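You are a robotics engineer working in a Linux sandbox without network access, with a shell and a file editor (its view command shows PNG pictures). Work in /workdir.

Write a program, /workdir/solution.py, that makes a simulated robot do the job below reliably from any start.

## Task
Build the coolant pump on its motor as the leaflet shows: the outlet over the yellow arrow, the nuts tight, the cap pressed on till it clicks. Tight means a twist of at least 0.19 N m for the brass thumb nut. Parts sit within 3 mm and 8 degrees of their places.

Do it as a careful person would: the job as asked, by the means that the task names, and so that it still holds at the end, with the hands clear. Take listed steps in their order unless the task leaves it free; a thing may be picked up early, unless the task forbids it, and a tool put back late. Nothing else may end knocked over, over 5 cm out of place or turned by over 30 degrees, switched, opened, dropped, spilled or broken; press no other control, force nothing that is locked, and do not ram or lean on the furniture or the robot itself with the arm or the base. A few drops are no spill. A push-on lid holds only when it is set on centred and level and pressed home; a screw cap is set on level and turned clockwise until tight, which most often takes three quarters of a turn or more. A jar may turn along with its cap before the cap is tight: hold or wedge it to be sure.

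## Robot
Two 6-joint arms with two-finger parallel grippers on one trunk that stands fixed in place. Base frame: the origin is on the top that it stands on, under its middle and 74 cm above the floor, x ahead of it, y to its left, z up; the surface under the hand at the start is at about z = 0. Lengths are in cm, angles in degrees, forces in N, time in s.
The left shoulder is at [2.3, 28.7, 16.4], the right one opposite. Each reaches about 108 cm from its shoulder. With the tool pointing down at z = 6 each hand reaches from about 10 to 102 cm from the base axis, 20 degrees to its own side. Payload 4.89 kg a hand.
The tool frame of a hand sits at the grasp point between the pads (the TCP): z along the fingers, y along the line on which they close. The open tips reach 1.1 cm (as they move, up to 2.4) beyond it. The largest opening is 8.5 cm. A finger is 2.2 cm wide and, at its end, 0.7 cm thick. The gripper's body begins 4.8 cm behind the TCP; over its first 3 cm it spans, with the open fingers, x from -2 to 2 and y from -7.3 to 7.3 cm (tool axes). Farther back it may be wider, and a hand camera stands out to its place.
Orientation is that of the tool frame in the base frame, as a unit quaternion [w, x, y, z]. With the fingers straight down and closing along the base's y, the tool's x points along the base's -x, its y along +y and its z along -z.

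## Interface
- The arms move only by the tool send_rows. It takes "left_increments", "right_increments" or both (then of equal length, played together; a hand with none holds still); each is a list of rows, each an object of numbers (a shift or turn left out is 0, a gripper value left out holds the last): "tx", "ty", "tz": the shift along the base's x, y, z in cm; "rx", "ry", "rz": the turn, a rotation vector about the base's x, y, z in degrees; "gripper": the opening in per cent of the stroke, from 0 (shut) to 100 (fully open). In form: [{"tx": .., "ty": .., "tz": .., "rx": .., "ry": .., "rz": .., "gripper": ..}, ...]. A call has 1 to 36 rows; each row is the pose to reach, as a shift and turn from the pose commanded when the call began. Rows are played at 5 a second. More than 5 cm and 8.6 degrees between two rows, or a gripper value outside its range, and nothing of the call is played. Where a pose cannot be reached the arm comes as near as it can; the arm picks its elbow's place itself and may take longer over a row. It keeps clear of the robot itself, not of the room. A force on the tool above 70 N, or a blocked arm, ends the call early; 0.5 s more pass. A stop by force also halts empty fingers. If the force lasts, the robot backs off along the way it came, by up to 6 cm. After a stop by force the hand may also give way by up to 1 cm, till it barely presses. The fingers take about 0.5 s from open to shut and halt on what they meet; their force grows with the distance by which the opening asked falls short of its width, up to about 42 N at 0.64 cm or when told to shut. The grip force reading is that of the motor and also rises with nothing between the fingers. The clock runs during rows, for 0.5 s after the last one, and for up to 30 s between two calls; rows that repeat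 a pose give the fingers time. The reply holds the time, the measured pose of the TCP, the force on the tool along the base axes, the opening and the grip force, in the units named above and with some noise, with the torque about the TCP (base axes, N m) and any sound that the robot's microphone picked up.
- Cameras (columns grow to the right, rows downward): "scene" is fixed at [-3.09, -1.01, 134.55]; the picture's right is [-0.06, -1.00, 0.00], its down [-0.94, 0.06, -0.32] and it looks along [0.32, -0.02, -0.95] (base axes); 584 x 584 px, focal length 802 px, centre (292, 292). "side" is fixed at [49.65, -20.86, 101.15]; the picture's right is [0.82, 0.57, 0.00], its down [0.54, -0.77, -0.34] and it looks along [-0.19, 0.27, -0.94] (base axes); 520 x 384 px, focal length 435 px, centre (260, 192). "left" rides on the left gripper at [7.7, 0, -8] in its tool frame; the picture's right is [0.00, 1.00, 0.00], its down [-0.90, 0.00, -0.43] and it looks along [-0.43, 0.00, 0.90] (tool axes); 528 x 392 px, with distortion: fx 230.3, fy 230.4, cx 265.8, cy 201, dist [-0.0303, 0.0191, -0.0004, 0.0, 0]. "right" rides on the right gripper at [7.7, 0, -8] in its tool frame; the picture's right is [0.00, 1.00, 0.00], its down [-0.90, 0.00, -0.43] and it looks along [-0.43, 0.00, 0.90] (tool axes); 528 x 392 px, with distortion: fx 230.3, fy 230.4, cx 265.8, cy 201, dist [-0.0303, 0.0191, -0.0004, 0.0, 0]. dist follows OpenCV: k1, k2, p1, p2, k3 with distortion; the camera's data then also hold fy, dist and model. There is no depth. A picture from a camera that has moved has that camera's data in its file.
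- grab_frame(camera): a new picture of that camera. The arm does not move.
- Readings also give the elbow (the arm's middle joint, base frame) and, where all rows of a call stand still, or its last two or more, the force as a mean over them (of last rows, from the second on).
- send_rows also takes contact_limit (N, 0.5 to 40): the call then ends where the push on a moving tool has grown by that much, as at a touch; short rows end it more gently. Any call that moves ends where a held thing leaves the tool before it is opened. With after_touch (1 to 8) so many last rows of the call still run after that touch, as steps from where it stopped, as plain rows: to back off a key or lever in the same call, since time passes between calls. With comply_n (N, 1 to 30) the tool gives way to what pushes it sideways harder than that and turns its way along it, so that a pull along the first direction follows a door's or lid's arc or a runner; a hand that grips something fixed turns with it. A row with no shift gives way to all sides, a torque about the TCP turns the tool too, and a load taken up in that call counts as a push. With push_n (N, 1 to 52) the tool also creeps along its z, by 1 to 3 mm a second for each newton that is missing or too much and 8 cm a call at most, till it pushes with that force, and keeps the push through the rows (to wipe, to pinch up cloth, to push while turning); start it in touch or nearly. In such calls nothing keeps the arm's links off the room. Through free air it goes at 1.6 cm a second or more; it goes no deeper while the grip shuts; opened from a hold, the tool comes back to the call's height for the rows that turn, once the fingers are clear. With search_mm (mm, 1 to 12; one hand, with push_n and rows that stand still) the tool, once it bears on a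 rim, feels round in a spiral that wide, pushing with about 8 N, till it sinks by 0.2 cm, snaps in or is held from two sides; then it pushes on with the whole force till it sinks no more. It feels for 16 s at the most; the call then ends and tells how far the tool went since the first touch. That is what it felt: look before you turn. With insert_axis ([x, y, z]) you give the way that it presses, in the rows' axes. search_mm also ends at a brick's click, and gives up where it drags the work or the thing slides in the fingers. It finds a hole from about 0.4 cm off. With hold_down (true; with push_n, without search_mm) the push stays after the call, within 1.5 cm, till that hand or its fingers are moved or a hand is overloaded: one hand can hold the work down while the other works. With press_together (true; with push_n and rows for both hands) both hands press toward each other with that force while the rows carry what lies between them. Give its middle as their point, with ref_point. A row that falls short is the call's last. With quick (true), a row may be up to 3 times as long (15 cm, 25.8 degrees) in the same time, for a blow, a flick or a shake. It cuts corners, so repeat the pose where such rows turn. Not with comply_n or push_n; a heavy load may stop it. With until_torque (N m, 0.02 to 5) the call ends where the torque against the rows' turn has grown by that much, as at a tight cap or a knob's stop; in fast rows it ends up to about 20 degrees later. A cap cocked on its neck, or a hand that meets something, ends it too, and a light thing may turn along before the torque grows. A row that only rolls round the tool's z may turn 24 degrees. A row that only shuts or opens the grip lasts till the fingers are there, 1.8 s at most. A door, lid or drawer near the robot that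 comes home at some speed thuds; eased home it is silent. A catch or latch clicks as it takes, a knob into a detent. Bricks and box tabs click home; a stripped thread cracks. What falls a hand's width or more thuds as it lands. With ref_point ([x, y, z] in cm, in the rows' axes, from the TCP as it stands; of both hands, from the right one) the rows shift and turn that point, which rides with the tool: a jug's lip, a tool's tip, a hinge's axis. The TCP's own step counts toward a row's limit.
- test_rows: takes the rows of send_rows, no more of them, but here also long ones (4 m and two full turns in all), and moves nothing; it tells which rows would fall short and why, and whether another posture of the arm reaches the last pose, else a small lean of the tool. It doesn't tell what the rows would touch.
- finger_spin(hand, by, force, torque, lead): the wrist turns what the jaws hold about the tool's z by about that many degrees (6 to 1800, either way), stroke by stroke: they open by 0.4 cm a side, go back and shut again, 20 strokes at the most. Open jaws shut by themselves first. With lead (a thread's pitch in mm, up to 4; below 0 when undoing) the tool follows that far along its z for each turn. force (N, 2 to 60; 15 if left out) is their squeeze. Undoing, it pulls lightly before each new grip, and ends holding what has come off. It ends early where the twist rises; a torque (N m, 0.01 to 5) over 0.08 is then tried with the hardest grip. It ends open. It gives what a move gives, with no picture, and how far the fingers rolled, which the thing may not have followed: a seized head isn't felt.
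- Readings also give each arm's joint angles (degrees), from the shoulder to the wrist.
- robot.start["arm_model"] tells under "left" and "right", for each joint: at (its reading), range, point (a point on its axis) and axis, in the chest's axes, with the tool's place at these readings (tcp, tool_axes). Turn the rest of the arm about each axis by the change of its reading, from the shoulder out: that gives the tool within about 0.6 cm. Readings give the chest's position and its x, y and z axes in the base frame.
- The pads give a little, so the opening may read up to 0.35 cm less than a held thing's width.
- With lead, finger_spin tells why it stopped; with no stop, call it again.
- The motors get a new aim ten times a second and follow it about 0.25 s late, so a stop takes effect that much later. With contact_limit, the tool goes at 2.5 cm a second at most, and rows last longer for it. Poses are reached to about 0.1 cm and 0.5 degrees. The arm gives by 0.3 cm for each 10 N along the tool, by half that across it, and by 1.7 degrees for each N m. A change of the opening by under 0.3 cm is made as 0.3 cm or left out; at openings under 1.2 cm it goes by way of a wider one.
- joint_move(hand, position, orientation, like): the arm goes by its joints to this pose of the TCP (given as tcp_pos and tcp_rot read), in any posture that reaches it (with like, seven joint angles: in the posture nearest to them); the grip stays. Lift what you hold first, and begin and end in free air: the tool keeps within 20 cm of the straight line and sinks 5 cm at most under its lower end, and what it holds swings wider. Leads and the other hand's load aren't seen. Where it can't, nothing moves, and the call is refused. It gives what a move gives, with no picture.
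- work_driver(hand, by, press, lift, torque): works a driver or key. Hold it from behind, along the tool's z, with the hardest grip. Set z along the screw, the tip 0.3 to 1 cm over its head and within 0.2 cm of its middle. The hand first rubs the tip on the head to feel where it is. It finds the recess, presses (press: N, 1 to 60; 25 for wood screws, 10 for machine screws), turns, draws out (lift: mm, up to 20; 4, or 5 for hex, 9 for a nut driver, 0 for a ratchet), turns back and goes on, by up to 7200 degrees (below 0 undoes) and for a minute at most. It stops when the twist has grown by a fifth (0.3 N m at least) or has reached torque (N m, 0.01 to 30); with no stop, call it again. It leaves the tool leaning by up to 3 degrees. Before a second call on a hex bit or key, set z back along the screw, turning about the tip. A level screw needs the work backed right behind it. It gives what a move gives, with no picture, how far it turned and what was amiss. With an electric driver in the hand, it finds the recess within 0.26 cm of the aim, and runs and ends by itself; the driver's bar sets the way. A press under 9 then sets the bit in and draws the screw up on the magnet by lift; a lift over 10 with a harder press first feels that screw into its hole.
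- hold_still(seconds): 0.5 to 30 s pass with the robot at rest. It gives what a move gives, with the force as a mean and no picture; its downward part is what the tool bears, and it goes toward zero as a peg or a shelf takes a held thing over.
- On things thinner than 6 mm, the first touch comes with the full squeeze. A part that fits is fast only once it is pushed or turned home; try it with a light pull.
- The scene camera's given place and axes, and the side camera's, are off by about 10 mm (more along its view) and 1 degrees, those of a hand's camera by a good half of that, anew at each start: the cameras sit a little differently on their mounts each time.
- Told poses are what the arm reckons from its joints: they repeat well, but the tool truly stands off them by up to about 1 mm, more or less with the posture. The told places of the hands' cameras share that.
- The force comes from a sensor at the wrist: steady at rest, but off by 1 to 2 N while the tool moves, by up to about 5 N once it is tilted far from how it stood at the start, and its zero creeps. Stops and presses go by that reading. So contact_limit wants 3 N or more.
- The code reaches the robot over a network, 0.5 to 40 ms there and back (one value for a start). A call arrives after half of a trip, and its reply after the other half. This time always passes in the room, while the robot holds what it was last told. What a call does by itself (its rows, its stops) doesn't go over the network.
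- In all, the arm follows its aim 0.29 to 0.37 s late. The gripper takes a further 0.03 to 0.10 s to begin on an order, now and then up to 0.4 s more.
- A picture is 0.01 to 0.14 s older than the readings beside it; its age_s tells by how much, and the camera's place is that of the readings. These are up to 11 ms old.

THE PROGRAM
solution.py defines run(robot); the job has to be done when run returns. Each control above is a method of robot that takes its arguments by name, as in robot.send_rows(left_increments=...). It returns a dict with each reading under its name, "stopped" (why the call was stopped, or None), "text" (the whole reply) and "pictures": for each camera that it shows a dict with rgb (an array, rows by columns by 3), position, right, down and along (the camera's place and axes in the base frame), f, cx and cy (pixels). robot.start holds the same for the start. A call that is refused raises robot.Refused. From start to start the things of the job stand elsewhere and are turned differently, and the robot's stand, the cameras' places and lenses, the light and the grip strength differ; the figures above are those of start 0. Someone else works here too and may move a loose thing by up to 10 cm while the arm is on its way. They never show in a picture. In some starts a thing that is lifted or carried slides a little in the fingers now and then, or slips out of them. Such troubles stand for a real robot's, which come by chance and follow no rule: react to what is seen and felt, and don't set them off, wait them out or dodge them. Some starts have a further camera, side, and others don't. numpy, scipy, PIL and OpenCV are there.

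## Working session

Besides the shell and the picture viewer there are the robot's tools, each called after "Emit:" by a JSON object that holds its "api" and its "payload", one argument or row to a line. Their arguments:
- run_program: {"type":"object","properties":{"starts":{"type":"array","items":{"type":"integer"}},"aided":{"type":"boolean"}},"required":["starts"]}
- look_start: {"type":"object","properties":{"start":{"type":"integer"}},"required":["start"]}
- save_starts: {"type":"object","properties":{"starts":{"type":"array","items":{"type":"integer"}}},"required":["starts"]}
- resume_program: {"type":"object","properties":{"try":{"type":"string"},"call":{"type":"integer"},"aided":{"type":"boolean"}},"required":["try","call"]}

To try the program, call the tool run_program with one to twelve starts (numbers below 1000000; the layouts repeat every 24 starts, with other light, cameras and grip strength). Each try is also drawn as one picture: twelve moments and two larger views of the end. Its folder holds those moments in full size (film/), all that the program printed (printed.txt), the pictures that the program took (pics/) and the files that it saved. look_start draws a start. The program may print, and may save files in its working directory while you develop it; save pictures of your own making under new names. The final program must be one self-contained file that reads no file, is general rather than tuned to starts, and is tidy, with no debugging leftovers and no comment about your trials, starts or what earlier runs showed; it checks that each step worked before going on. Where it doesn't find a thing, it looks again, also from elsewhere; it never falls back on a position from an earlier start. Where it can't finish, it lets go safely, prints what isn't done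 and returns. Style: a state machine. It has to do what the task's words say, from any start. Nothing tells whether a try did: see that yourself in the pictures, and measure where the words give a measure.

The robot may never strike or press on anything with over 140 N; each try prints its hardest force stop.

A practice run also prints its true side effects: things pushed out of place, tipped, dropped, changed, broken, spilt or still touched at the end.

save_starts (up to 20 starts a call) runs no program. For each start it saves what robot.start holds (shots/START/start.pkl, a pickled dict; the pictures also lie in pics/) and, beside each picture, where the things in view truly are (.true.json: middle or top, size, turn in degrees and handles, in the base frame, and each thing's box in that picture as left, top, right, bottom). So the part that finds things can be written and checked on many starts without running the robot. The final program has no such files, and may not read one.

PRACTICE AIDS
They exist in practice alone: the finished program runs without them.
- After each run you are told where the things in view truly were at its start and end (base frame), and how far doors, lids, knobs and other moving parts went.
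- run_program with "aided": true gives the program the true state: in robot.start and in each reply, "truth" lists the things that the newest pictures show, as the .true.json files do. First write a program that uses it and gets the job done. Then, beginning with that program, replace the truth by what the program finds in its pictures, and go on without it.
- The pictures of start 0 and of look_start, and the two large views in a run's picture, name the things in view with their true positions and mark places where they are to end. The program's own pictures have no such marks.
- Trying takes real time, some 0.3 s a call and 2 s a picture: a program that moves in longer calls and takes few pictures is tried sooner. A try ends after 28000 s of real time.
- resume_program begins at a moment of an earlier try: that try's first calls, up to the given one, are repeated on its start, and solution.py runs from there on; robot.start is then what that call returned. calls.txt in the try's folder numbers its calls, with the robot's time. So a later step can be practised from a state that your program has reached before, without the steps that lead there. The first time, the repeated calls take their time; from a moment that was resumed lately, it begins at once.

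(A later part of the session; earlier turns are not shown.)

View /workdir/runs/026_start0/film.png

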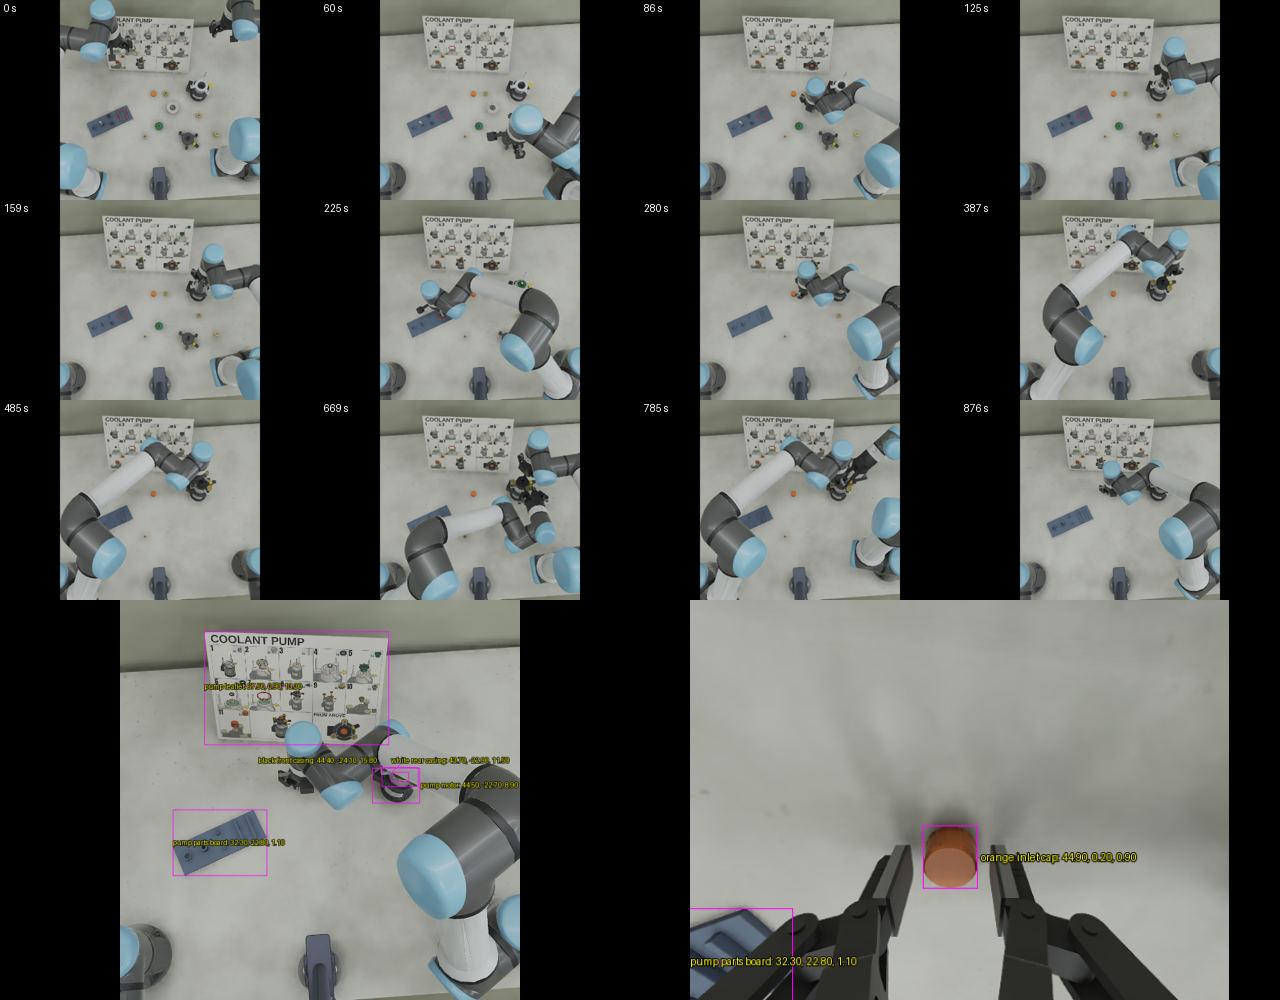

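```bash
cd /workdir; ls; wc -l src/*.py; cat src/a_geometry.py src/b_motion.py
```

```text
dev
pics
runs
shots
solution.py
src
start0
tmp
  201 src/a_geometry.py
  258 src/b_motion.py
  215 src/c_pictures.py
  161 src/d_shapes.py
  173 src/e_finding.py
  143 src/f_table.py
  418 src/g_job.py
 1569 total
"""Builds the coolant pump on its motor, in the order of the leaflet.

The hand cameras survey the table and are calibrated on those pictures. Every part is
measured again just before it is gripped, in the fingers, and where it has been put. One hand
holds the motor while the other tightens the nuts. Lengths are in cm, angles in degrees.
"""
import itertools
from dataclasses import dataclass, field, replace
from functools import cached_property

import cv2
import numpy as np
from scipy import ndimage
from scipy.optimize import least_squares
from scipy.sparse.csgraph import dijkstra
from scipy.spatial import ConvexHull
from scipy.spatial.transform import Rotation


class Setback(Exception):
    """A step did not work; the state machine decides how to go on."""


class Lost(Setback):
    """A part is not where it was taken to be."""


# ---------------------------------------------------------------- geometry

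UP = np.array([0., 0., 1.])
norm = np.linalg.norm


def turn(axis, angle):
    return Rotation.from_euler(axis, angle, degrees=True).as_matrix()


def spin(vector):
    return Rotation.from_rotvec(vector, degrees=True).as_matrix()


def between(start, end):
    """Rotation vector that takes one orientation to another."""
    return Rotation.from_matrix(end @ start.T).as_rotvec(degrees=True)


def polar(radius, angle, z=0.):
    return np.array([radius * np.cos(np.radians(angle)), radius * np.sin(np.radians(angle)), z])


def heading(vector):
    return np.degrees(np.arctan2(vector[1], vector[0]))


def at_height(point, z):
    return np.array([point[0], point[1], z])


def pointing(yaw, pitch=0.):
    """Tool orientation: fingers down, pitched toward yaw, closing across that direction."""
    return turn('z', yaw) @ turn('y', -pitch) @ np.diag([-1., 1., -1.])


def corners(xs, ys, zs):
    return np.array(list(itertools.product(xs, ys, zs)), float)


def drum(centre, radius, low, high):
    return np.array([at_height(centre, z) + polar(radius * 1.02, a)
                     for a in range(0, 360, 24) for z in (low, high)])


class Solid:
    """Convex hull of some points, held as the planes that bound it."""
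    BEVELS = np.array([d for d in itertools.product((-1., 0., 1.), repeat=3) if any(d)])

    def __init__(self, points):
        self.points = np.asarray(points, float)
        normals = np.vstack([ConvexHull(self.points).equations[:, :3], self.BEVELS])
        normals = np.unique((normals / norm(normals, axis=1, keepdims=True)).round(4), axis=0)
        self.normals, self.offsets = normals.T, (self.points @ normals.T).max(0)
        self.low, self.high = self.points.min(0), self.points.max(0)

    def distance(self, points):
        """A lower bound of the distance of each point."""
        result = np.maximum(self.low - points, points - self.high).max(-1)
        near = result < 12
        result[near] = (points[near] @ self.normals - self.offsets).max(-1)
        return result

    def hides(self, points, eye):
        """Which points are inside it or behind it, seen from the eye."""
        start, end = points @ self.normals - self.offsets, eye @ self.normals - self.offsets
        share = start / np.where(start == end, 1e-9, start - end)
        enter = np.where(start > 0, np.where(end > 0, 2., share), 0.).max(-1)
        leave = np.where((end > 0) & (start <= 0), share, 1.).min(-1)
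        return enter < leave


# ---------------------------------------------------------------- the robot's shape

STROKE = 8.5
POST = [Solid(drum((0, 0), 5.3, 0, 5.2)),
        Solid(corners((-6, 7.9), (-2.6, 2.6), (7.3, 10.2))),
        Solid(drum((-9, 0), 3.6, 7.3, 11.5)),
        Solid(np.vstack([corners((-3, 2.6), (-2, 2), (5,)), corners((-24, -17), (-2, 2), (110,))]))]


def finger_reach(width):
    """How far the finger tips stand beyond the TCP at an opening."""
    return np.sqrt(5.7 ** 2 - (width / 2 - 0.6) ** 2) - 3.27


def hand_balls(width):
    """Gripper and camera as balls (x, y, z, radius) in the tool frame."""
    tip, half = finger_reach(width), width / 2
    balls = [(0, 0, -6.8, 2.6), (0, 0, -11, 4.1), (0, 0, -15, 4.1), (0, 0, -19.5, 4.3),
             (8.3, 0, -9.5, 2.1), (-4, 0, -10.5, 2.6)]
    for side in (-1, 1):
        balls += [(x, side * (half + 0.4), tip - back, 0.7) for x in (-0.55, 0.55)
                  for back in (0.65, 2)]
        balls += [(0, side * (half + 1.1), tip - 3.9, 1.5), (0, side * (half + 2.6), tip - 5.6, 1.7),
                  (0, side * (4.9 + 0.1 * width), -7.5, 1.7)]
    return np.array(balls, float)


class Arm:
    """Kinematics of one arm in its elbow-up posture; side is +1 for left, -1 for right."""
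    LOW = np.array([-160, -85, 12, -55, 15, -168])
    HIGH = np.array([160, 105, 158, 260, 165, 168])

    def __init__(self, side, base):
        self.side, self.base = side, base

    def chain(self, joints):
        """Link points, TCP and tool axes for rows of joint angles."""
        j1, j2, j3, j4, j5, j6 = np.radians(np.atleast_2d(joints)).T[..., None]
        out = np.hstack([np.cos(j1), -self.side * np.sin(j1), 0 * j1])
        across = self.side * np.cross(out, UP)

        def slope(angle):
            return np.sin(angle) * out + np.cos(angle) * UP

        bend = j2 + j3 - j4 + np.pi / 2
        shoulder = self.base + 13.8 * across
        elbow = shoulder + 42.5 * slope(j2)
        wrist1 = elbow - 13.1 * across + 39.2 * slope(j2 + j3)
        wrist2 = wrist1 + 12.7 * across
        wrist3 = wrist2 + 10 * slope(bend)
        z = np.cos(j5) * across + np.sin(j5) * slope(bend + np.pi / 2)
        x = -np.cos(j6) * slope(bend) + self.side * np.sin(j6) * np.cross(z, slope(bend))
        links = [(self.base + 0 * out, shoulder + 1.5 * across, 6.2, 3), (shoulder, elbow, 5.6, 9),
                 (elbow + 1.5 * across, elbow - 11 * across, 6., 3),
                 (elbow - 13.1 * across, wrist1, 4.5, 9), (wrist1 - 2 * across, wrist2, 4.5, 4),
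                 (wrist2 - 2 * slope(bend), wrist3, 4.4, 3), (wrist3 - 2 * z, wrist3, 4.4, 1)]
        return links, wrist3 + 24.2 * z, np.stack([x, np.cross(z, x), z], -1)

    def pose(self, joints):
        _, pos, rot = self.chain(joints)
        return pos[0], rot[0]

    def solve(self, pos, rot):
        """Joint angles for a pose of the TCP, or None."""
        z = rot[:, 2]
        wrist = pos - 24.2 * z - self.base
        if norm(wrist[:2]) < 16.5:
            return None
        yaw = np.arctan2(wrist[1], wrist[0]) + self.side * np.arcsin(13.4 / norm(wrist[:2]))
        out = np.array([np.cos(yaw), np.sin(yaw), 0])
        bend = np.arctan2(-z[2], z @ out)
        link = np.sin(bend) * out + np.cos(bend) * UP
        reach, rise = (wrist - 10 * link) @ out, (wrist - 10 * link)[2]
        cosine = (reach ** 2 + rise ** 2 - 42.5 ** 2 - 39.2 ** 2) / (2 * 42.5 * 39.2)
        if abs(cosine) > 1:
            return None
        j3 = np.arccos(cosine)
        j2 = np.arctan2(reach, rise) - np.arctan2(39.2 * np.sin(j3), 42.5 + 39.2 * cosine)
        j5 = np.arccos(np.clip(self.side * np.cross(out, UP) @ z, -1, 1))
        j6 = np.arctan2(self.side * np.cross(link, rot[:, 0]) @ z, -link @ rot[:, 0])
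        joints = np.degrees([-self.side * yaw, j2, j3, j2 + j3 - bend + np.pi / 2, j5, j6])
        return joints if np.all((joints >= self.LOW) & (joints <= self.HIGH)) else None

    def balls(self, joints, tool):
        """Centres and radii of the balls that cover the arm, from the shoulder to the tool."""
        links, pos, rot = self.chain(joints)
        centres = [a[:, None] + (b - a)[:, None] * np.linspace(0, 1, n)[:, None]
                   for a, b, _, n in links]
        centres.append(pos[:, None] + tool[:, :3] @ rot.transpose(0, 2, 1))
        radii = [np.full(n, radius) for _, _, radius, n in links] + [tool[:, 3]]
        return np.concatenate(centres, 1), np.concatenate(radii)


UPPER_ARM, FOREARM, WRIST = slice(0, 12), slice(15, 22), slice(24, None)
HAND = slice(32, None)


def gaps(centres, radii, others, other_radii):
    """Least gap between two sets of balls, for each posture."""
    squares = ((centres ** 2).sum(-1)[..., None] + (others ** 2).sum(-1)[:, None]
               - 2 * centres @ others.transpose(0, 2, 1))
    return (np.sqrt(np.maximum(squares, 0)) - radii[:, None] - other_radii).min((1, 2))


# ---------------------------------------------------------------- motion

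class Hand:
    """One arm with its gripper and camera; keeps track of the pose that was commanded."""
    PARKED = np.array([90., -12., 35., 23., 90., 0.])
    KEYS = ('tx', 'ty', 'tz', 'rx', 'ry', 'rz')

    def __init__(self, cell, name, side):
        self.cell, self.name, self.side = cell, name, side
        start = cell.reply
        base = np.add(start['chest position'], start['arm_model'][name]['point'][0])
        self.arm = Arm(side, base)
        self.column = np.array([[at_height(base, 3), at_height(base, 10)]]), np.array([7.6, 6.4])
        self.aim = self.pose
        self.load = np.zeros((0, 4))
        self.mount = Mount(start['pictures'][name], *self.pose)

    def reading(self, key):
        return np.array(self.cell.reply[f'{self.name}_{key}'], float)

    @property
    def pose(self):
        return self.reading('tcp_pos'), Rotation.from_quat(
            np.roll(self.reading('tcp_rot'), -1)).as_matrix()

    @property
    def joints(self):
        return np.delete(self.reading('joint angles'), 2)

    @property
    def width(self):
        return float(self.reading('gripper_width'))

    @property
    def other(self):
        return next(hand for hand in self.cell.hands if hand is not self)

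    def balls(self, joints=None, width=None):
        tool = np.vstack([hand_balls(self.width if width is None else width), self.load])
        return self.arm.balls(self.joints if joints is None else joints, tool)

    def rows(self, poses):
        """Poses as rows, with turns that run on past half a circle."""
        rows, last = [], np.zeros(3)
        for pos, rot in poses:
            twist = between(self.aim[1], rot)
            other_way = twist * (1 - 360 / max(norm(twist), 1e-9))
            last = min(twist, other_way, key=lambda vector: norm(vector - last))
            rows.append(dict(zip(self.KEYS, np.r_[pos - self.aim[0], last].tolist())))
        return rows

    def send(self, rows, width=None, **options):
        """Plays rows. Returns whether a touch or twist that was asked for ended them."""
        if width is not None:
            rows[0]['gripper'] = float(np.clip(100 * width / STROKE, 0, 100))
        pos, rot = self.aim
        shift, twist = np.reshape([rows[-1].get(key, 0.) for key in self.KEYS], (2, 3))
        reply = self.cell.call('send_rows', **{self.name + '_increments': rows}, **options)
        stopped = reply['stopped'] or ''
        self.aim = pos + shift, spin(twist) @ rot
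        if "row's line" in stopped:
            self.aim = pos + shift * ((self.pose[0] - pos) @ shift) / (shift @ shift), self.aim[1]
        elif stopped or 'push_n' in options:
            self.aim = self.pose
        if 'left the tool' in stopped:
            raise Lost('the part left the fingers')
        if stopped and 'asked' not in stopped and 'push_n' not in options:
            raise Setback(stopped)
        if norm(self.aim[0] - self.pose[0]) > 0.7 or norm(between(self.aim[1], self.pose[1])) > 3:
            self.aim = self.pose
            raise Setback(f'the {self.name} arm fell short')
        return bool(stopped)

    def play(self, poses, width=None):
        """Passes through poses that lie a row apart, in as few calls as may be."""
        while poses:
            turns = [norm(between(self.aim[1], rot)) for _, rot in poses[:36]]
            count = next((i for i, angle in enumerate(turns) if angle > 160), len(turns))
            self.send(self.rows(poses[:count]), width)
            poses, width = poses[count:], None

    def line(self, pos, rot=None, step=4., width=None, **options):
        """Moves the TCP along a straight line."""
        start, axes = self.aim
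        twist = between(axes, axes if rot is None else rot)
        count = int(min(36, max(norm(pos - start) / step, norm(twist) / 8) + 1))
        poses = [(start + (pos - start) * t, spin(twist * t) @ axes)
                 for t in np.arange(1, count + 1) / count]
        return self.send(self.rows(poses), width, **options)

    def rise(self, distance, step=3.):
        self.line(self.aim[0] + distance * UP, step=step)

    def settle(self, pos):
        """Goes to a point in free air and takes out what the arm misses it by."""
        self.line(pos, step=2.)
        for _ in range(2):
            miss = pos - self.pose[0]
            if norm(miss[:2]) < 0.035:
                break
            self.line(self.aim[0] + miss)

    def lower(self, z, limit=6.):
        """Descends gently to a height. Returns whether it touched something."""
        return self.line(at_height(self.aim[0], z), step=0.3, contact_limit=limit)

    def set_width(self, width):
        self.send([{}], width)

    def roll_rows(self, angle, step=23.5, lead=0.):
        """Rows that roll the tool clockwise about its z and follow a thread's lead."""
        axis = self.aim[1][:, 2]
        return [dict(zip(self.KEYS, np.r_[axis * lead * part / 360, axis * part].tolist()))
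                for part in np.linspace(0, angle, int(abs(angle) // step) + 2)[1:]]

    def roll_to(self, joint):
        """Rolls the tool until the last joint has this angle."""
        self.send(self.roll_rows(self.side * (self.joints[5] - joint)))

    def sweep(self, path):
        """Poses, a row apart, along a path of joint angles."""
        poses = []
        for start, end in zip(path, path[1:]):
            for count in itertools.count(int(np.abs(end - start).max() // 10 + 1)):
                _, pos, rot = self.arm.chain(np.linspace(start, end, count + 1))
                turns = Rotation.from_matrix(rot[1:] @ rot[:-1].transpose(0, 2, 1)).magnitude()
                if norm(np.diff(pos, axis=0), axis=1).max() < 4.5 and turns.max() < np.radians(8):
                    break
            poses += zip(pos[1:], rot[1:])
        return poses

    def accepts(self, poses):
        """Whether the robot itself finds these poses in reach, one after the other."""
        picks = np.unique(np.linspace(0, len(poses) - 1, 30).round().astype(int))
        try:
            reply = self.cell.robot.test_rows(
                **{self.name + '_increments': self.rows([poses[i] for i in picks])})
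        except self.cell.robot.Refused:
            return True
        return 'fall short' not in reply['text']

    def travel(self, pos, rot, width=None):
        """Goes to a pose by a way that keeps clear of everything that is known."""
        goal = self.arm.solve(pos, rot)
        if goal is None:
            raise Setback(f'the {self.name} hand cannot reach {pos.round()}')
        widest = max(self.width, width or 0)
        rolled = np.r_[self.joints[:5], np.clip(goal[5] - goal[0] + self.joints[0], -165, 165)]
        if abs(rolled[5] - self.joints[5]) > 50 and self.cell.clearance(
                self, np.linspace(self.joints, rolled, 24)).min() > 2.5:
            self.roll_to(rolled[5])
        for path in itertools.islice(self.cell.routes(self, goal, widest), 5):
            poses = self.sweep(path)[:-1] + [(pos, rot)]
            if self.accepts(poses):
                return self.play(poses, width)
        raise Setback(f'no clear way for the {self.name} hand to {pos.round()}')

    def parked(self):
        """The upright posture, with the shoulder turned away from the table."""
        joints = self.PARKED.copy()
        joints[5] = np.clip(self.joints[5] + joints[0] - self.joints[0], -150, 150)
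        return joints

    def park(self):
        if np.abs(self.joints - self.PARKED)[:5].max() > 5:
            self.travel(*self.arm.pose(self.parked()))

    def look(self):
        picture = self.cell.robot.grab_frame(camera=self.name)['pictures'][self.name]
        arms = [hand.balls() for hand in (self, self.other)]
        centres = np.vstack([arms[0][0][0, :HAND.start], arms[1][0][0],
                             self.column[0][0], self.other.column[0][0]])
        radii = np.r_[arms[0][1][:HAND.start], arms[1][1], self.column[1], self.other.column[1]]
        return View(picture, self.mount, self.pose[0], self.width, (centres, radii))


class Cell:
    """The robot among the things on its table."""

    def __init__(self, robot):
        self.robot, self.reply = robot, robot.start
        self.hands = [Hand(self, 'left', 1), Hand(self, 'right', -1)]
        self.solids = {}
        self.random = np.random.default_rng(0)

    def call(self, control, **arguments):
        self.reply = getattr(self.robot, control)(**arguments)
        return self.reply

    def clearance(self, hand, joints, width=None, ignore=(), other=None):
        """Least gap to anything for each posture; other is the other arm's posture."""
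        centres, radii = hand.balls(joints, width)
        wrist, tool = (centres[:, WRIST], radii[WRIST]), (centres[:, HAND], radii[HAND])
        least = [gaps(*wrist, centres[:, UPPER_ARM], radii[UPPER_ARM]) - 0.8,
                 gaps(*tool, centres[:, FOREARM], radii[FOREARM]),
                 gaps(*wrist, *hand.column) - 0.8,
                 gaps(centres, radii, *hand.other.column) - 1,
                 gaps(centres, radii, *hand.other.balls(other)) - 1]
        if 'table' not in ignore:
            least.append((centres[..., 2] - radii).min(1))
        solids = POST + [solid for key, group in self.solids.items() if key not in ignore
                         for solid in group]
        least += [(solid.distance(centres) - radii).min(1) for solid in solids]
        return np.min(least, 0)

    def routes(self, hand, goal, width):
        """Yields clear paths of joint angles, the roomiest kind first."""
        start = hand.joints
        ends = np.array([start, goal])
        nodes = np.vstack([ends, self.waypoints(hand, start, goal)])
        room = self.clearance(hand, nodes, width)
        weights = np.array([1.2, 1.2, 0.8, 0.3, 0.6, 0.6])

        def needed(joints, margin):
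            apart = norm((joints[:, None] - ends)[..., :5], axis=-1)
            return np.minimum(margin, (room[:2] - 0.25 + 0.06 * apart).min(1))

        for margin in (3., 1.5, 0.5, -0.3):
            cost = norm((nodes[:, None] - nodes) * weights, axis=-1) + 5
            tight = room < needed(nodes, margin)
            cost[tight], cost[:, tight] = np.inf, np.inf
            clear = set()
            for _ in range(150):
                _, before = dijkstra(cost, indices=0, return_predecessors=True)
                if before[1] < 0:
                    break
                order = [1]
                while order[0]:
                    order.insert(0, before[order[0]])
                for a, b in zip(order, order[1:]):
                    if (a, b) not in clear:
                        count = int(np.abs(nodes[a] - nodes[b]).max() / 1.5) + 2
                        joints = np.linspace(nodes[a], nodes[b], count)
                        if (self.clearance(hand, joints, width) < needed(joints, margin)).any():
                            break
                        clear.add((a, b))
                else:
                    yield nodes[order]
                cost[a, b] = np.inf

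    def waypoints(self, hand, start, goal):
        """Postures above and behind both ends of a move, and some scattered between them."""
        nodes = []
        for joints, twin in ((start, goal), (goal, start)):
            pos, rot = hand.arm.pose(joints)
            for shift in (5 * UP, 12 * UP, 22 * UP, -8 * rot[:, 2], 10 * UP - 12 * rot[:, 2]):
                raised = hand.arm.solve(pos + shift, rot)
                if raised is not None:
                    nodes += [raised, np.r_[raised[:5], twin[5]]]
        for _ in range(70):
            joints = start + (goal - start) * self.random.uniform(0, 1, 1)
            stray = self.random.normal([0, -8, -15], [22, 18, 22])
            joints += np.r_[stray, stray[1] + stray[2], 0, self.random.normal(0, 25)]
            if np.all((joints > Arm.LOW) & (joints < Arm.HIGH)):
                nodes.append(joints)
        return np.array(nodes).reshape(-1, 6)
```

```bash
cd /workdir; cat src/g_job.py
```

```text
# ---------------------------------------------------------------- the job

class Job:
    """The state machine. Each state is a method that returns the next one."""
    OUTLOOKS = ((30, 9, 0), (30, 9, 65), (24, 14, 120), (24, 14, -70), (14, 13, -165))
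    HOVER = 20.

    def __init__(self, robot):
        self.cell = Cell(robot)
        self.table = Table(self.cell)
        self.hand = self.cell.hands[0]
        self.part = self.held = self.holder = None
        self.calibrated = set()

    def run(self, state=None):
        state = state or self.survey
        while state:
            state = state()

    # ------------------------------------------------------------ helpers

    def use(self, hand):
        """Makes room for a hand by parking the other."""
        hand.other.park()
        self.hand = hand

    def room(self, hand, poses, width, ignore=()):
        """Least clearance of a hand in some poses while the other is parked."""
        joints = [hand.arm.solve(*pose) for pose in poses]
        if any(posture is None for posture in joints):
            return -np.inf
        return self.cell.clearance(hand, np.array(joints), width, ignore, hand.other.parked()).min()

    def roll_needed(self, hand, pose):
        return abs(hand.arm.solve(*pose)[5] - hand.joints[5])

    def sight_pump(self, screens=()):
        """Measures the pump from where the hand is."""
        view = self.hand.look()
        if not any(self.table.measure(self.table.pump, view, span, screens) for span in (0, 4)):
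            raise Lost('the pump is not where it was')
        return view

    def refine_camera(self):
        """Corrects the camera's mount on close views of the pump from all round."""
        hand, pump = self.hand, self.table.pump
        views = []
        for k, yaw in enumerate(range(0, 360, 72)):
            pose = pump.pos + (23.5 + 4 * (k % 2)) * UP, pointing(pump.yaw + yaw)
            if self.room(hand, [pose], 5) > 1.5:
                hand.travel(*pose, width=5)
                views.append(self.sight_pump())
        fit([pump], views, mount_freedom=np.array([0.1, 0.1, 0.15, 0.15, 0.15, 0.15]))
        self.calibrated.add(hand)

    # ------------------------------------------------------------ states

    def survey(self):
        for hand in self.cell.hands:
            hand.line(at_height(hand.aim[0], max(hand.aim[0][2], 40)))
        views = []
        for hand in self.cell.hands:
            self.use(hand)
            for x, y, yaw in self.OUTLOOKS:
                hand.travel(np.array([x, hand.side * y, 40.]), pointing(hand.side * yaw))
                views.append(hand.look())
        self.table.survey(views)
        if self.table.missing():
            raise Setback(f'not found: {", ".join(self.table.missing())}')
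        return self.choose

    def choose(self):
        self.part = next((part for part in self.table.parts if not part.fitted), None)
        if self.part is None:
            return self.finish if self.table.parts[-1].fast else self.press_cap
        if self.part.shape is STRAINER and not all(nut.fast for nut in self.table.nuts):
            return self.run_down
        return self.pick

    def grips(self, part):
        """Tool poses that take a part."""
        thing, reach = part.thing, finger_reach(part.width)
        pitches = (0, 12, -12, 24, -24, 36, -36)
        if part.shape is SEAL:
            yaws = self.table.board.yaw + np.array([0, 180])
            places = [(yaw, polar(side * 2.63, yaw + 90)) for yaw in yaws for side in (-1, 1)]
        else:
            places = [(thing.yaw + yaw, 0 * UP) for yaw in range(0, 360, 15)]
        for pitch, (yaw, offset) in itertools.product(pitches, places):
            rot = pointing(yaw, pitch)
            tip = max(thing.pos[2] + part.tip, 0.1 + 1.1 * abs(rot[2, 0]))
            yield at_height(thing.pos + offset, tip) - reach * rot[:, 2], rot

    def placings(self, hand, part, held):
        """Tool poses that hold a part at its release, with their clearance."""
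        pump = self.table.pump
        for yaw in (0,) if part.shape is FRONT else range(0, 360, 15):
            pos, rot = held.tool_for(pump.point(at_height(part.seat, part.release)),
                                     turn('z', pump.yaw + yaw))
            above = pos + (self.HOVER - part.release) * UP, rot
            yield self.room(hand, [(pos, rot), above], part.width + 1, ('pump',)), (pos, rot)

    def plan_grip(self, part):
        """The hand and the pose that take a part best and can also put it in its place."""
        options = []
        ignore = ('table', part.name) + ('board',) * bool(part.home)
        screens = POST + self.cell.solids['pump']
        for hand, (pos, rot) in itertools.product(self.cell.hands, self.grips(part)):
            room = self.room(hand, [(pos, rot), (pos + 6 * UP, rot)], part.width + 1.4, ignore)
            if room > 0:
                lean = np.degrees(np.arcsin(abs(rot[2, 0])))
                eyes = [pos + rot @ hand.mount.place + rise * UP for rise in (0, 6)]
                hidden = np.mean([np.any([solid.hides(part.thing.hull(), eye) for solid in screens], 0)
                                  for eye in eyes])
                merit = (min(room, 2) - lean / 15 - 4 * hidden + 0.5 * (hand is self.hand)
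                         - self.roll_needed(hand, (pos, rot)) / 1000)
                options.append((merit, hand, (pos, rot)))
        for _, hand, pose in sorted(options, key=lambda option: -option[0]):
            held = part.thing.seen_from(*pose)
            if any(room > 0.2 for room, _ in self.placings(hand, part, held)):
                return hand, pose
        raise Setback(f'no hand can take the {part.name}')

    def pick(self):
        part, table = self.part, self.table
        hand, (pos, rot) = self.plan_grip(part)
        self.use(hand)
        if hand not in self.calibrated:
            self.refine_camera()
        offset = pos - part.thing.pos
        hand.travel(at_height(pos, max(10.5, pos[2] + 4.5)), rot, part.width + 1.4)
        view = hand.look()
        if part.home and table.measure(table.board, view):
            table.place_board_parts()
        if not table.measure(part.thing, view, 0 if part.home else 2.5):
            raise Lost(f'the {part.name} is not where it was')
        hand.line(at_height(part.thing.pos + offset, hand.aim[0][2]))
        if hand.line(part.thing.pos + offset, step=0.5, contact_limit=8):
            raise Setback(f'the fingers met something at the {part.name}')
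        if not table.measure(part.thing, hand.look()):
            raise Lost(f'the {part.name} is not between the fingers')
        if norm(part.thing.pos + offset - hand.pose[0]) > 0.08:
            hand.settle(part.thing.pos + offset)
        hand.set_width(0)
        if abs(hand.width - part.width) > 0.2:
            raise Setback(f'the {part.name} is not gripped as planned')
        if part.shape.round:
            part.thing.rot = turn('z', heading(rot[:, 1]) - 90)
        self.held = part.thing.seen_from(*hand.pose)
        self.held.pos[1] = np.sign(self.held.pos[1]) * 2.535 if part.shape is SEAL else 0
        part.thing = None
        table.update()
        centre = self.held.point(part.shape.height / 2 * UP)
        hand.load = np.array([[*centre, np.hypot(part.shape.radius, part.shape.height / 2)]])
        hand.rise(5, step=1.5)
        return self.place

    def sight_load(self, view):
        """Measures how the part lies in the fingers."""
        thing = self.held.carried(view.tcp, view.rot)
        share, = fit([thing], [view], np.array([0.2, 0.2, 0.02, 1, 1, 2]))
        if share < 0.22:
            raise Lost(f'the {self.part.name} is not in the fingers')
        self.held = thing.seen_from(view.tcp, view.rot)

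    def place(self):
        part, hand, pump = self.part, self.hand, self.table.pump
        self.sight_load(hand.look())
        load, hand.load = hand.load, hand.load[:0]
        _, (pos, rot) = max(self.placings(hand, part, self.held), key=lambda option: (
            min(option[0], 1) - (option[0] > 0 and self.roll_needed(hand, option[1]) / 2000)))
        hand.load = load
        yaw = self.held.carried(pos, rot).yaw - pump.yaw

        def tool_at(z):
            return self.held.tool_for(pump.point(at_height(part.seat, z)), turn('z', pump.yaw + yaw))

        hand.travel(*tool_at(self.HOVER))
        for z in (part.entry + 0.8, part.entry + 0.4):
            self.sight_load(self.sight_pump([self.held.carried(*hand.pose)]))
            pos, rot = tool_at(z)
            hand.line(at_height(pos, hand.aim[0][2]), rot)
            if hand.line(pos, step=0.5, contact_limit=6):
                raise Setback(f'the {part.name} met something over the pump')
        self.insert(tool_at(part.entry + 0.4)[0], tool_at(part.release)[0][2],
                    1.3 if part.shape is CAP else 0.15)
        hand.set_width(max(part.width + 0.8, 1.25))
        hand.load, self.held = hand.load[:0], None
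        hand.line(at_height(hand.aim[0], max(hand.aim[0][2] + 3, self.HOVER + 3)), step=2)
        return self.check

    def insert(self, start, depth, slack):
        """Lowers the held part to a depth; where it catches, tries a little to each side."""
        hand = self.hand
        for k, radius in enumerate([0] + [0.07] * 4 + [0.14] * 6):
            hand.settle(start + polar(radius, heading(hand.aim[1][:, 1]) + 90 + 137.5 * k))
            height = np.inf
            while hand.pose[0][2] < height - 0.1:
                height = hand.pose[0][2]
                hand.lower(depth - 0.05)
                if hand.pose[0][2] < depth + slack:
                    return
                hand.line(hand.pose[0] + 0.03 * UP)
            hand.line(at_height(hand.aim[0], start[2]), step=1)
        raise Setback(f'the {self.part.name} does not go in')

    def inspect(self, part, freedom):
        """Measures a part on the pump. Returns it in the motor's frame, if it is seen there."""
        pump = self.table.pump
        view = self.sight_pump([Thing(part.shape, pump.point(part.seat), pump.rot)])
        thing = Thing(part.shape, pump.point(part.seat), pump.rot)
        if not confirm(thing, view, [pump], freedom=freedom):
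            raise Lost(f'the {part.name} is not on the pump')
        return thing.seen_from(pump.pos, pump.rot)

    def centre_seal(self, attempt):
        """Strokes a seal that hangs on the casing's rim into its place, with both fingers."""
        hand, pump = self.hand, self.table.pump
        yaws = pump.yaw + np.arange(0, 360, 60)
        start = pump.pos + (13.2 + finger_reach(5.7)) * UP
        poses = [(start, pointing(yaw)) for yaw in yaws[attempt % 3::3]]
        pos, rot = max(poses, key=lambda pose: self.room(hand, [pose], 7, ('pump',)))
        hand.travel(at_height(pos, self.HOVER + 3), rot, 7)
        self.sight_pump()
        hand.settle(at_height(pump.pos, 17.5))
        if not hand.lower(pos[2]):
            hand.set_width(5.65)
            hand.set_width(7)
        hand.line(at_height(hand.aim[0], self.HOVER + 3), step=2)

    def check(self):
        part, table = self.part, self.table
        if part.shape is SEAL:
            for attempt in itertools.count():
                seal = self.inspect(part, np.array([0.3, 0.3, 0.1, 5, 5, 0]))
                self.note('seal', seal.pos, seal.tilt)
                if seal.tilt < 2.5 and norm(seal.pos[:2]) < 0.12:
                    break
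                if attempt == 6:
                    raise Setback('the seal does not lie flat')
                self.centre_seal(attempt)
        else:
            self.note('seat', self.inspect(part, np.array([0.04, 0.04, 0.1, 0.5, 0.5, 2])).pos - part.seat)
        part.fitted = True
        table.pump.shape = table.pump_shape()
        table.update()
        return self.choose

    # ------------------------------------------------------------ nuts

    def nut_grip(self, nut):
        return self.table.pump.point(at_height(nut.seat, 16.75 + finger_reach(nut.width)))

    def roll_room(self, hand, nut, other):
        """Angles of the last joint over a nut, the postures there, and their clearance."""
        found = [hand.arm.solve(self.nut_grip(nut), pointing(yaw)) for yaw in (0, 180)]
        joints = next((posture for posture in found if posture is not None), None)
        if joints is None:
            return np.zeros((23, 6)), np.full(23, -np.inf)
        postures = np.array([np.r_[joints[:5], hand.side * roll] for roll in range(165, -166, -15)])
        return postures, self.cell.clearance(hand, postures, 3.3, ('pump', 'stud of ' + nut.name),
                                             other)

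    def reach_nut(self, nut, posture):
        """Sets the open fingers round a nut on its stud."""
        hand = self.hand
        rot = hand.arm.pose(posture)[1]
        hand.travel(self.nut_grip(nut) + 4 * UP, rot, 3.3)
        self.sight_pump()
        hand.settle(self.nut_grip(nut) + 2 * UP)
        if hand.lower(self.nut_grip(nut)[2]):
            raise Setback(f'the fingers met something at {nut.name}')

    def run_down(self):
        """Screws the nuts down in turn until each begins to bear."""
        for limit, nut in itertools.product((5.2 * 360, 3 * 360), self.table.nuts):
            options = []
            for hand in self.cell.hands:
                postures, room = self.roll_room(hand, nut, hand.other.parked())
                spans, _ = ndimage.label(room > 0.4)
                if spans.any():
                    span = postures[spans == np.bincount(spans)[1:].argmax() + 1]
                    options.append((len(span) + 4 * (hand is self.hand), hand, span))
            if not options:
                raise Setback(f'no hand can turn {nut.name}')
            _, hand, span = max(options, key=lambda option: option[0])
            self.use(hand)
            self.reach_nut(nut, span[0])
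            stroke = 15. * (len(span) - 1)
            for turned in np.arange(0, limit, stroke):
                if turned:
                    hand.send([{}] + hand.roll_rows(-stroke, lead=0.1), 3.3)
                bears = hand.send([{}] + hand.roll_rows(stroke, lead=0.1), 0, until_torque=0.09)
                if abs(hand.width - nut.width) > 0.2:
                    raise Setback(f'{nut.name} is not between the fingers')
                if bears:
                    break
            hand.set_width(3.3)
            hand.rise(4)
            nut.seat[2] = 16.15
            self.table.pump.shape = self.table.pump_shape()
        return self.tighten

    def holds(self, nut, spare):
        """Ways to hold the pump, by its inlet or a nut still loose, while a nut is tightened."""
        pump = self.table.pump
        anchors = [(pump.pos, 'inlet')] + [(pump.point(other.seat), other.name) for other in spare]
        for holder, (point, name), yaw, pitch, flip in itertools.product(
                self.cell.hands, anchors, range(0, 360, 20), (55, 42), (0, 180)):
            rot = pointing(yaw, pitch) @ turn('z', flip)
            pos = at_height(point, 17.45) - 2 * rot[:, 2]
            room = self.room(holder, [(pos, rot), (pos - 5 * rot[:, 2], rot)], 3.6,
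                             ('pump', 'stud of ' + name))
            if room > 0:
                gap, posture = self.working_room(holder, (pos, rot), nut)
                yield min(2 * room, gap, 1.5) - 0.2 * (name != 'inlet') - flip / 1000, holder, (pos, rot), name

    def working_room(self, holder, pose, nut):
        """The clearest posture for a short stroke on a nut beside the holding hand."""
        postures, room = self.roll_room(holder.other, nut, holder.arm.solve(*pose))
        room = np.lib.stride_tricks.sliding_window_view(room, 4).min(-1)
        return room.max(), postures[room.argmax()]

    def take_hold(self, holder, pose):
        pump, (pos, rot) = self.table.pump, pose
        grip = pump.local(pos)
        self.use(holder)
        holder.travel(pos - 5 * rot[:, 2], rot, 3.6)
        self.sight_pump()
        holder.settle(pump.point(grip) - 3 * rot[:, 2])
        if holder.line(pump.point(grip), step=0.4, contact_limit=5):
            raise Setback('the holding hand met something')
        holder.set_width(0)
        if not 1.9 < holder.width < 2.7:
            raise Setback('the pump is not held')
        self.holder, self.hand = holder, holder.other

    def let_go_of_pump(self):
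        holder, self.holder = self.holder, None
        if holder:
            holder.set_width(3.6)
            holder.line(holder.aim[0] - 5 * holder.aim[1][:, 2], step=2)
            self.use(holder)

    def twist(self):
        """The clockwise torque that the hand exerts, as a mean at rest."""
        self.cell.call('hold_still', seconds=0.5)
        return self.hand.reading('ft_torque')[2]

    def tighten(self):
        """Tightens the nuts while the other hand holds the pump, the hardest to reach first."""
        loose = [nut for nut in self.table.nuts if not nut.fast]
        loose.sort(key=lambda nut: max((hold[0] for hold in self.holds(nut, [])), default=-9))
        anchor = None
        for k, nut in enumerate(loose):
            if not self.holder or anchor == nut.name or self.working_room(
                    self.holder, self.holder.aim, nut)[0] < 1:
                self.let_go_of_pump()
                merit, holder, pose, anchor = max(self.holds(nut, loose[k + 1:]),
                                                  key=lambda hold: hold[0], default=(-9,) * 4)
                self.note('hold', nut.name, merit, anchor)
                if merit < -0.8:
                    raise Setback(f'the pump cannot be held for {nut.name}')
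                self.take_hold(holder, pose)
            self.reach_nut(nut, self.working_room(self.holder, self.holder.aim, nut)[1])
            self.turn_tight(nut)
        self.let_go_of_pump()
        return self.choose

    def turn_tight(self, nut):
        hand = self.hand
        for _ in range(12):
            zero, turned, twist = self.twist(), 0., 0.
            hand.set_width(0)
            if abs(hand.width - nut.width) > 0.2:
                raise Setback(f'{nut.name} is not between the fingers')
            while turned < 45 and twist < 0.27:
                step = min(np.clip(60 * (0.29 - twist), 3, 15), 45 - turned)
                hand.send(hand.roll_rows(step))
                turned, twist = turned + step, self.twist() - zero
                self.note('twist', turned, twist)
            hand.set_width(3.3)
            if twist >= 0.27:
                nut.fast = True
                return hand.rise(4)
            hand.send(hand.roll_rows(-turned))
        raise Setback(f'{nut.name} does not get tight')

    # ------------------------------------------------------------ cap and end

    def press_cap(self):
        hand, pump, cap = self.hand, self.table.pump, self.table.parts[-1]
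        hand.set_width(0)
        self.sight_pump()
        hand.settle(at_height(pump.pos, 22.8))
        hand.lower(21)
        for force in (15, 25, 35, 45, 52):
            hand.send([{}] * 5, push_n=force)
            self.note(self.cell.reply['text'], list(self.cell.reply))
            if 'click' in self.cell.reply['text']:
                break
        hand.rise(5)
        hand.set_width(5)
        self.sight_pump()
        cap.fast = True
        return self.choose

    def finish(self):
        self.hand.rise(10)

    def note(self, *things):
        pass


def run(robot):
    Job(robot).run()
```

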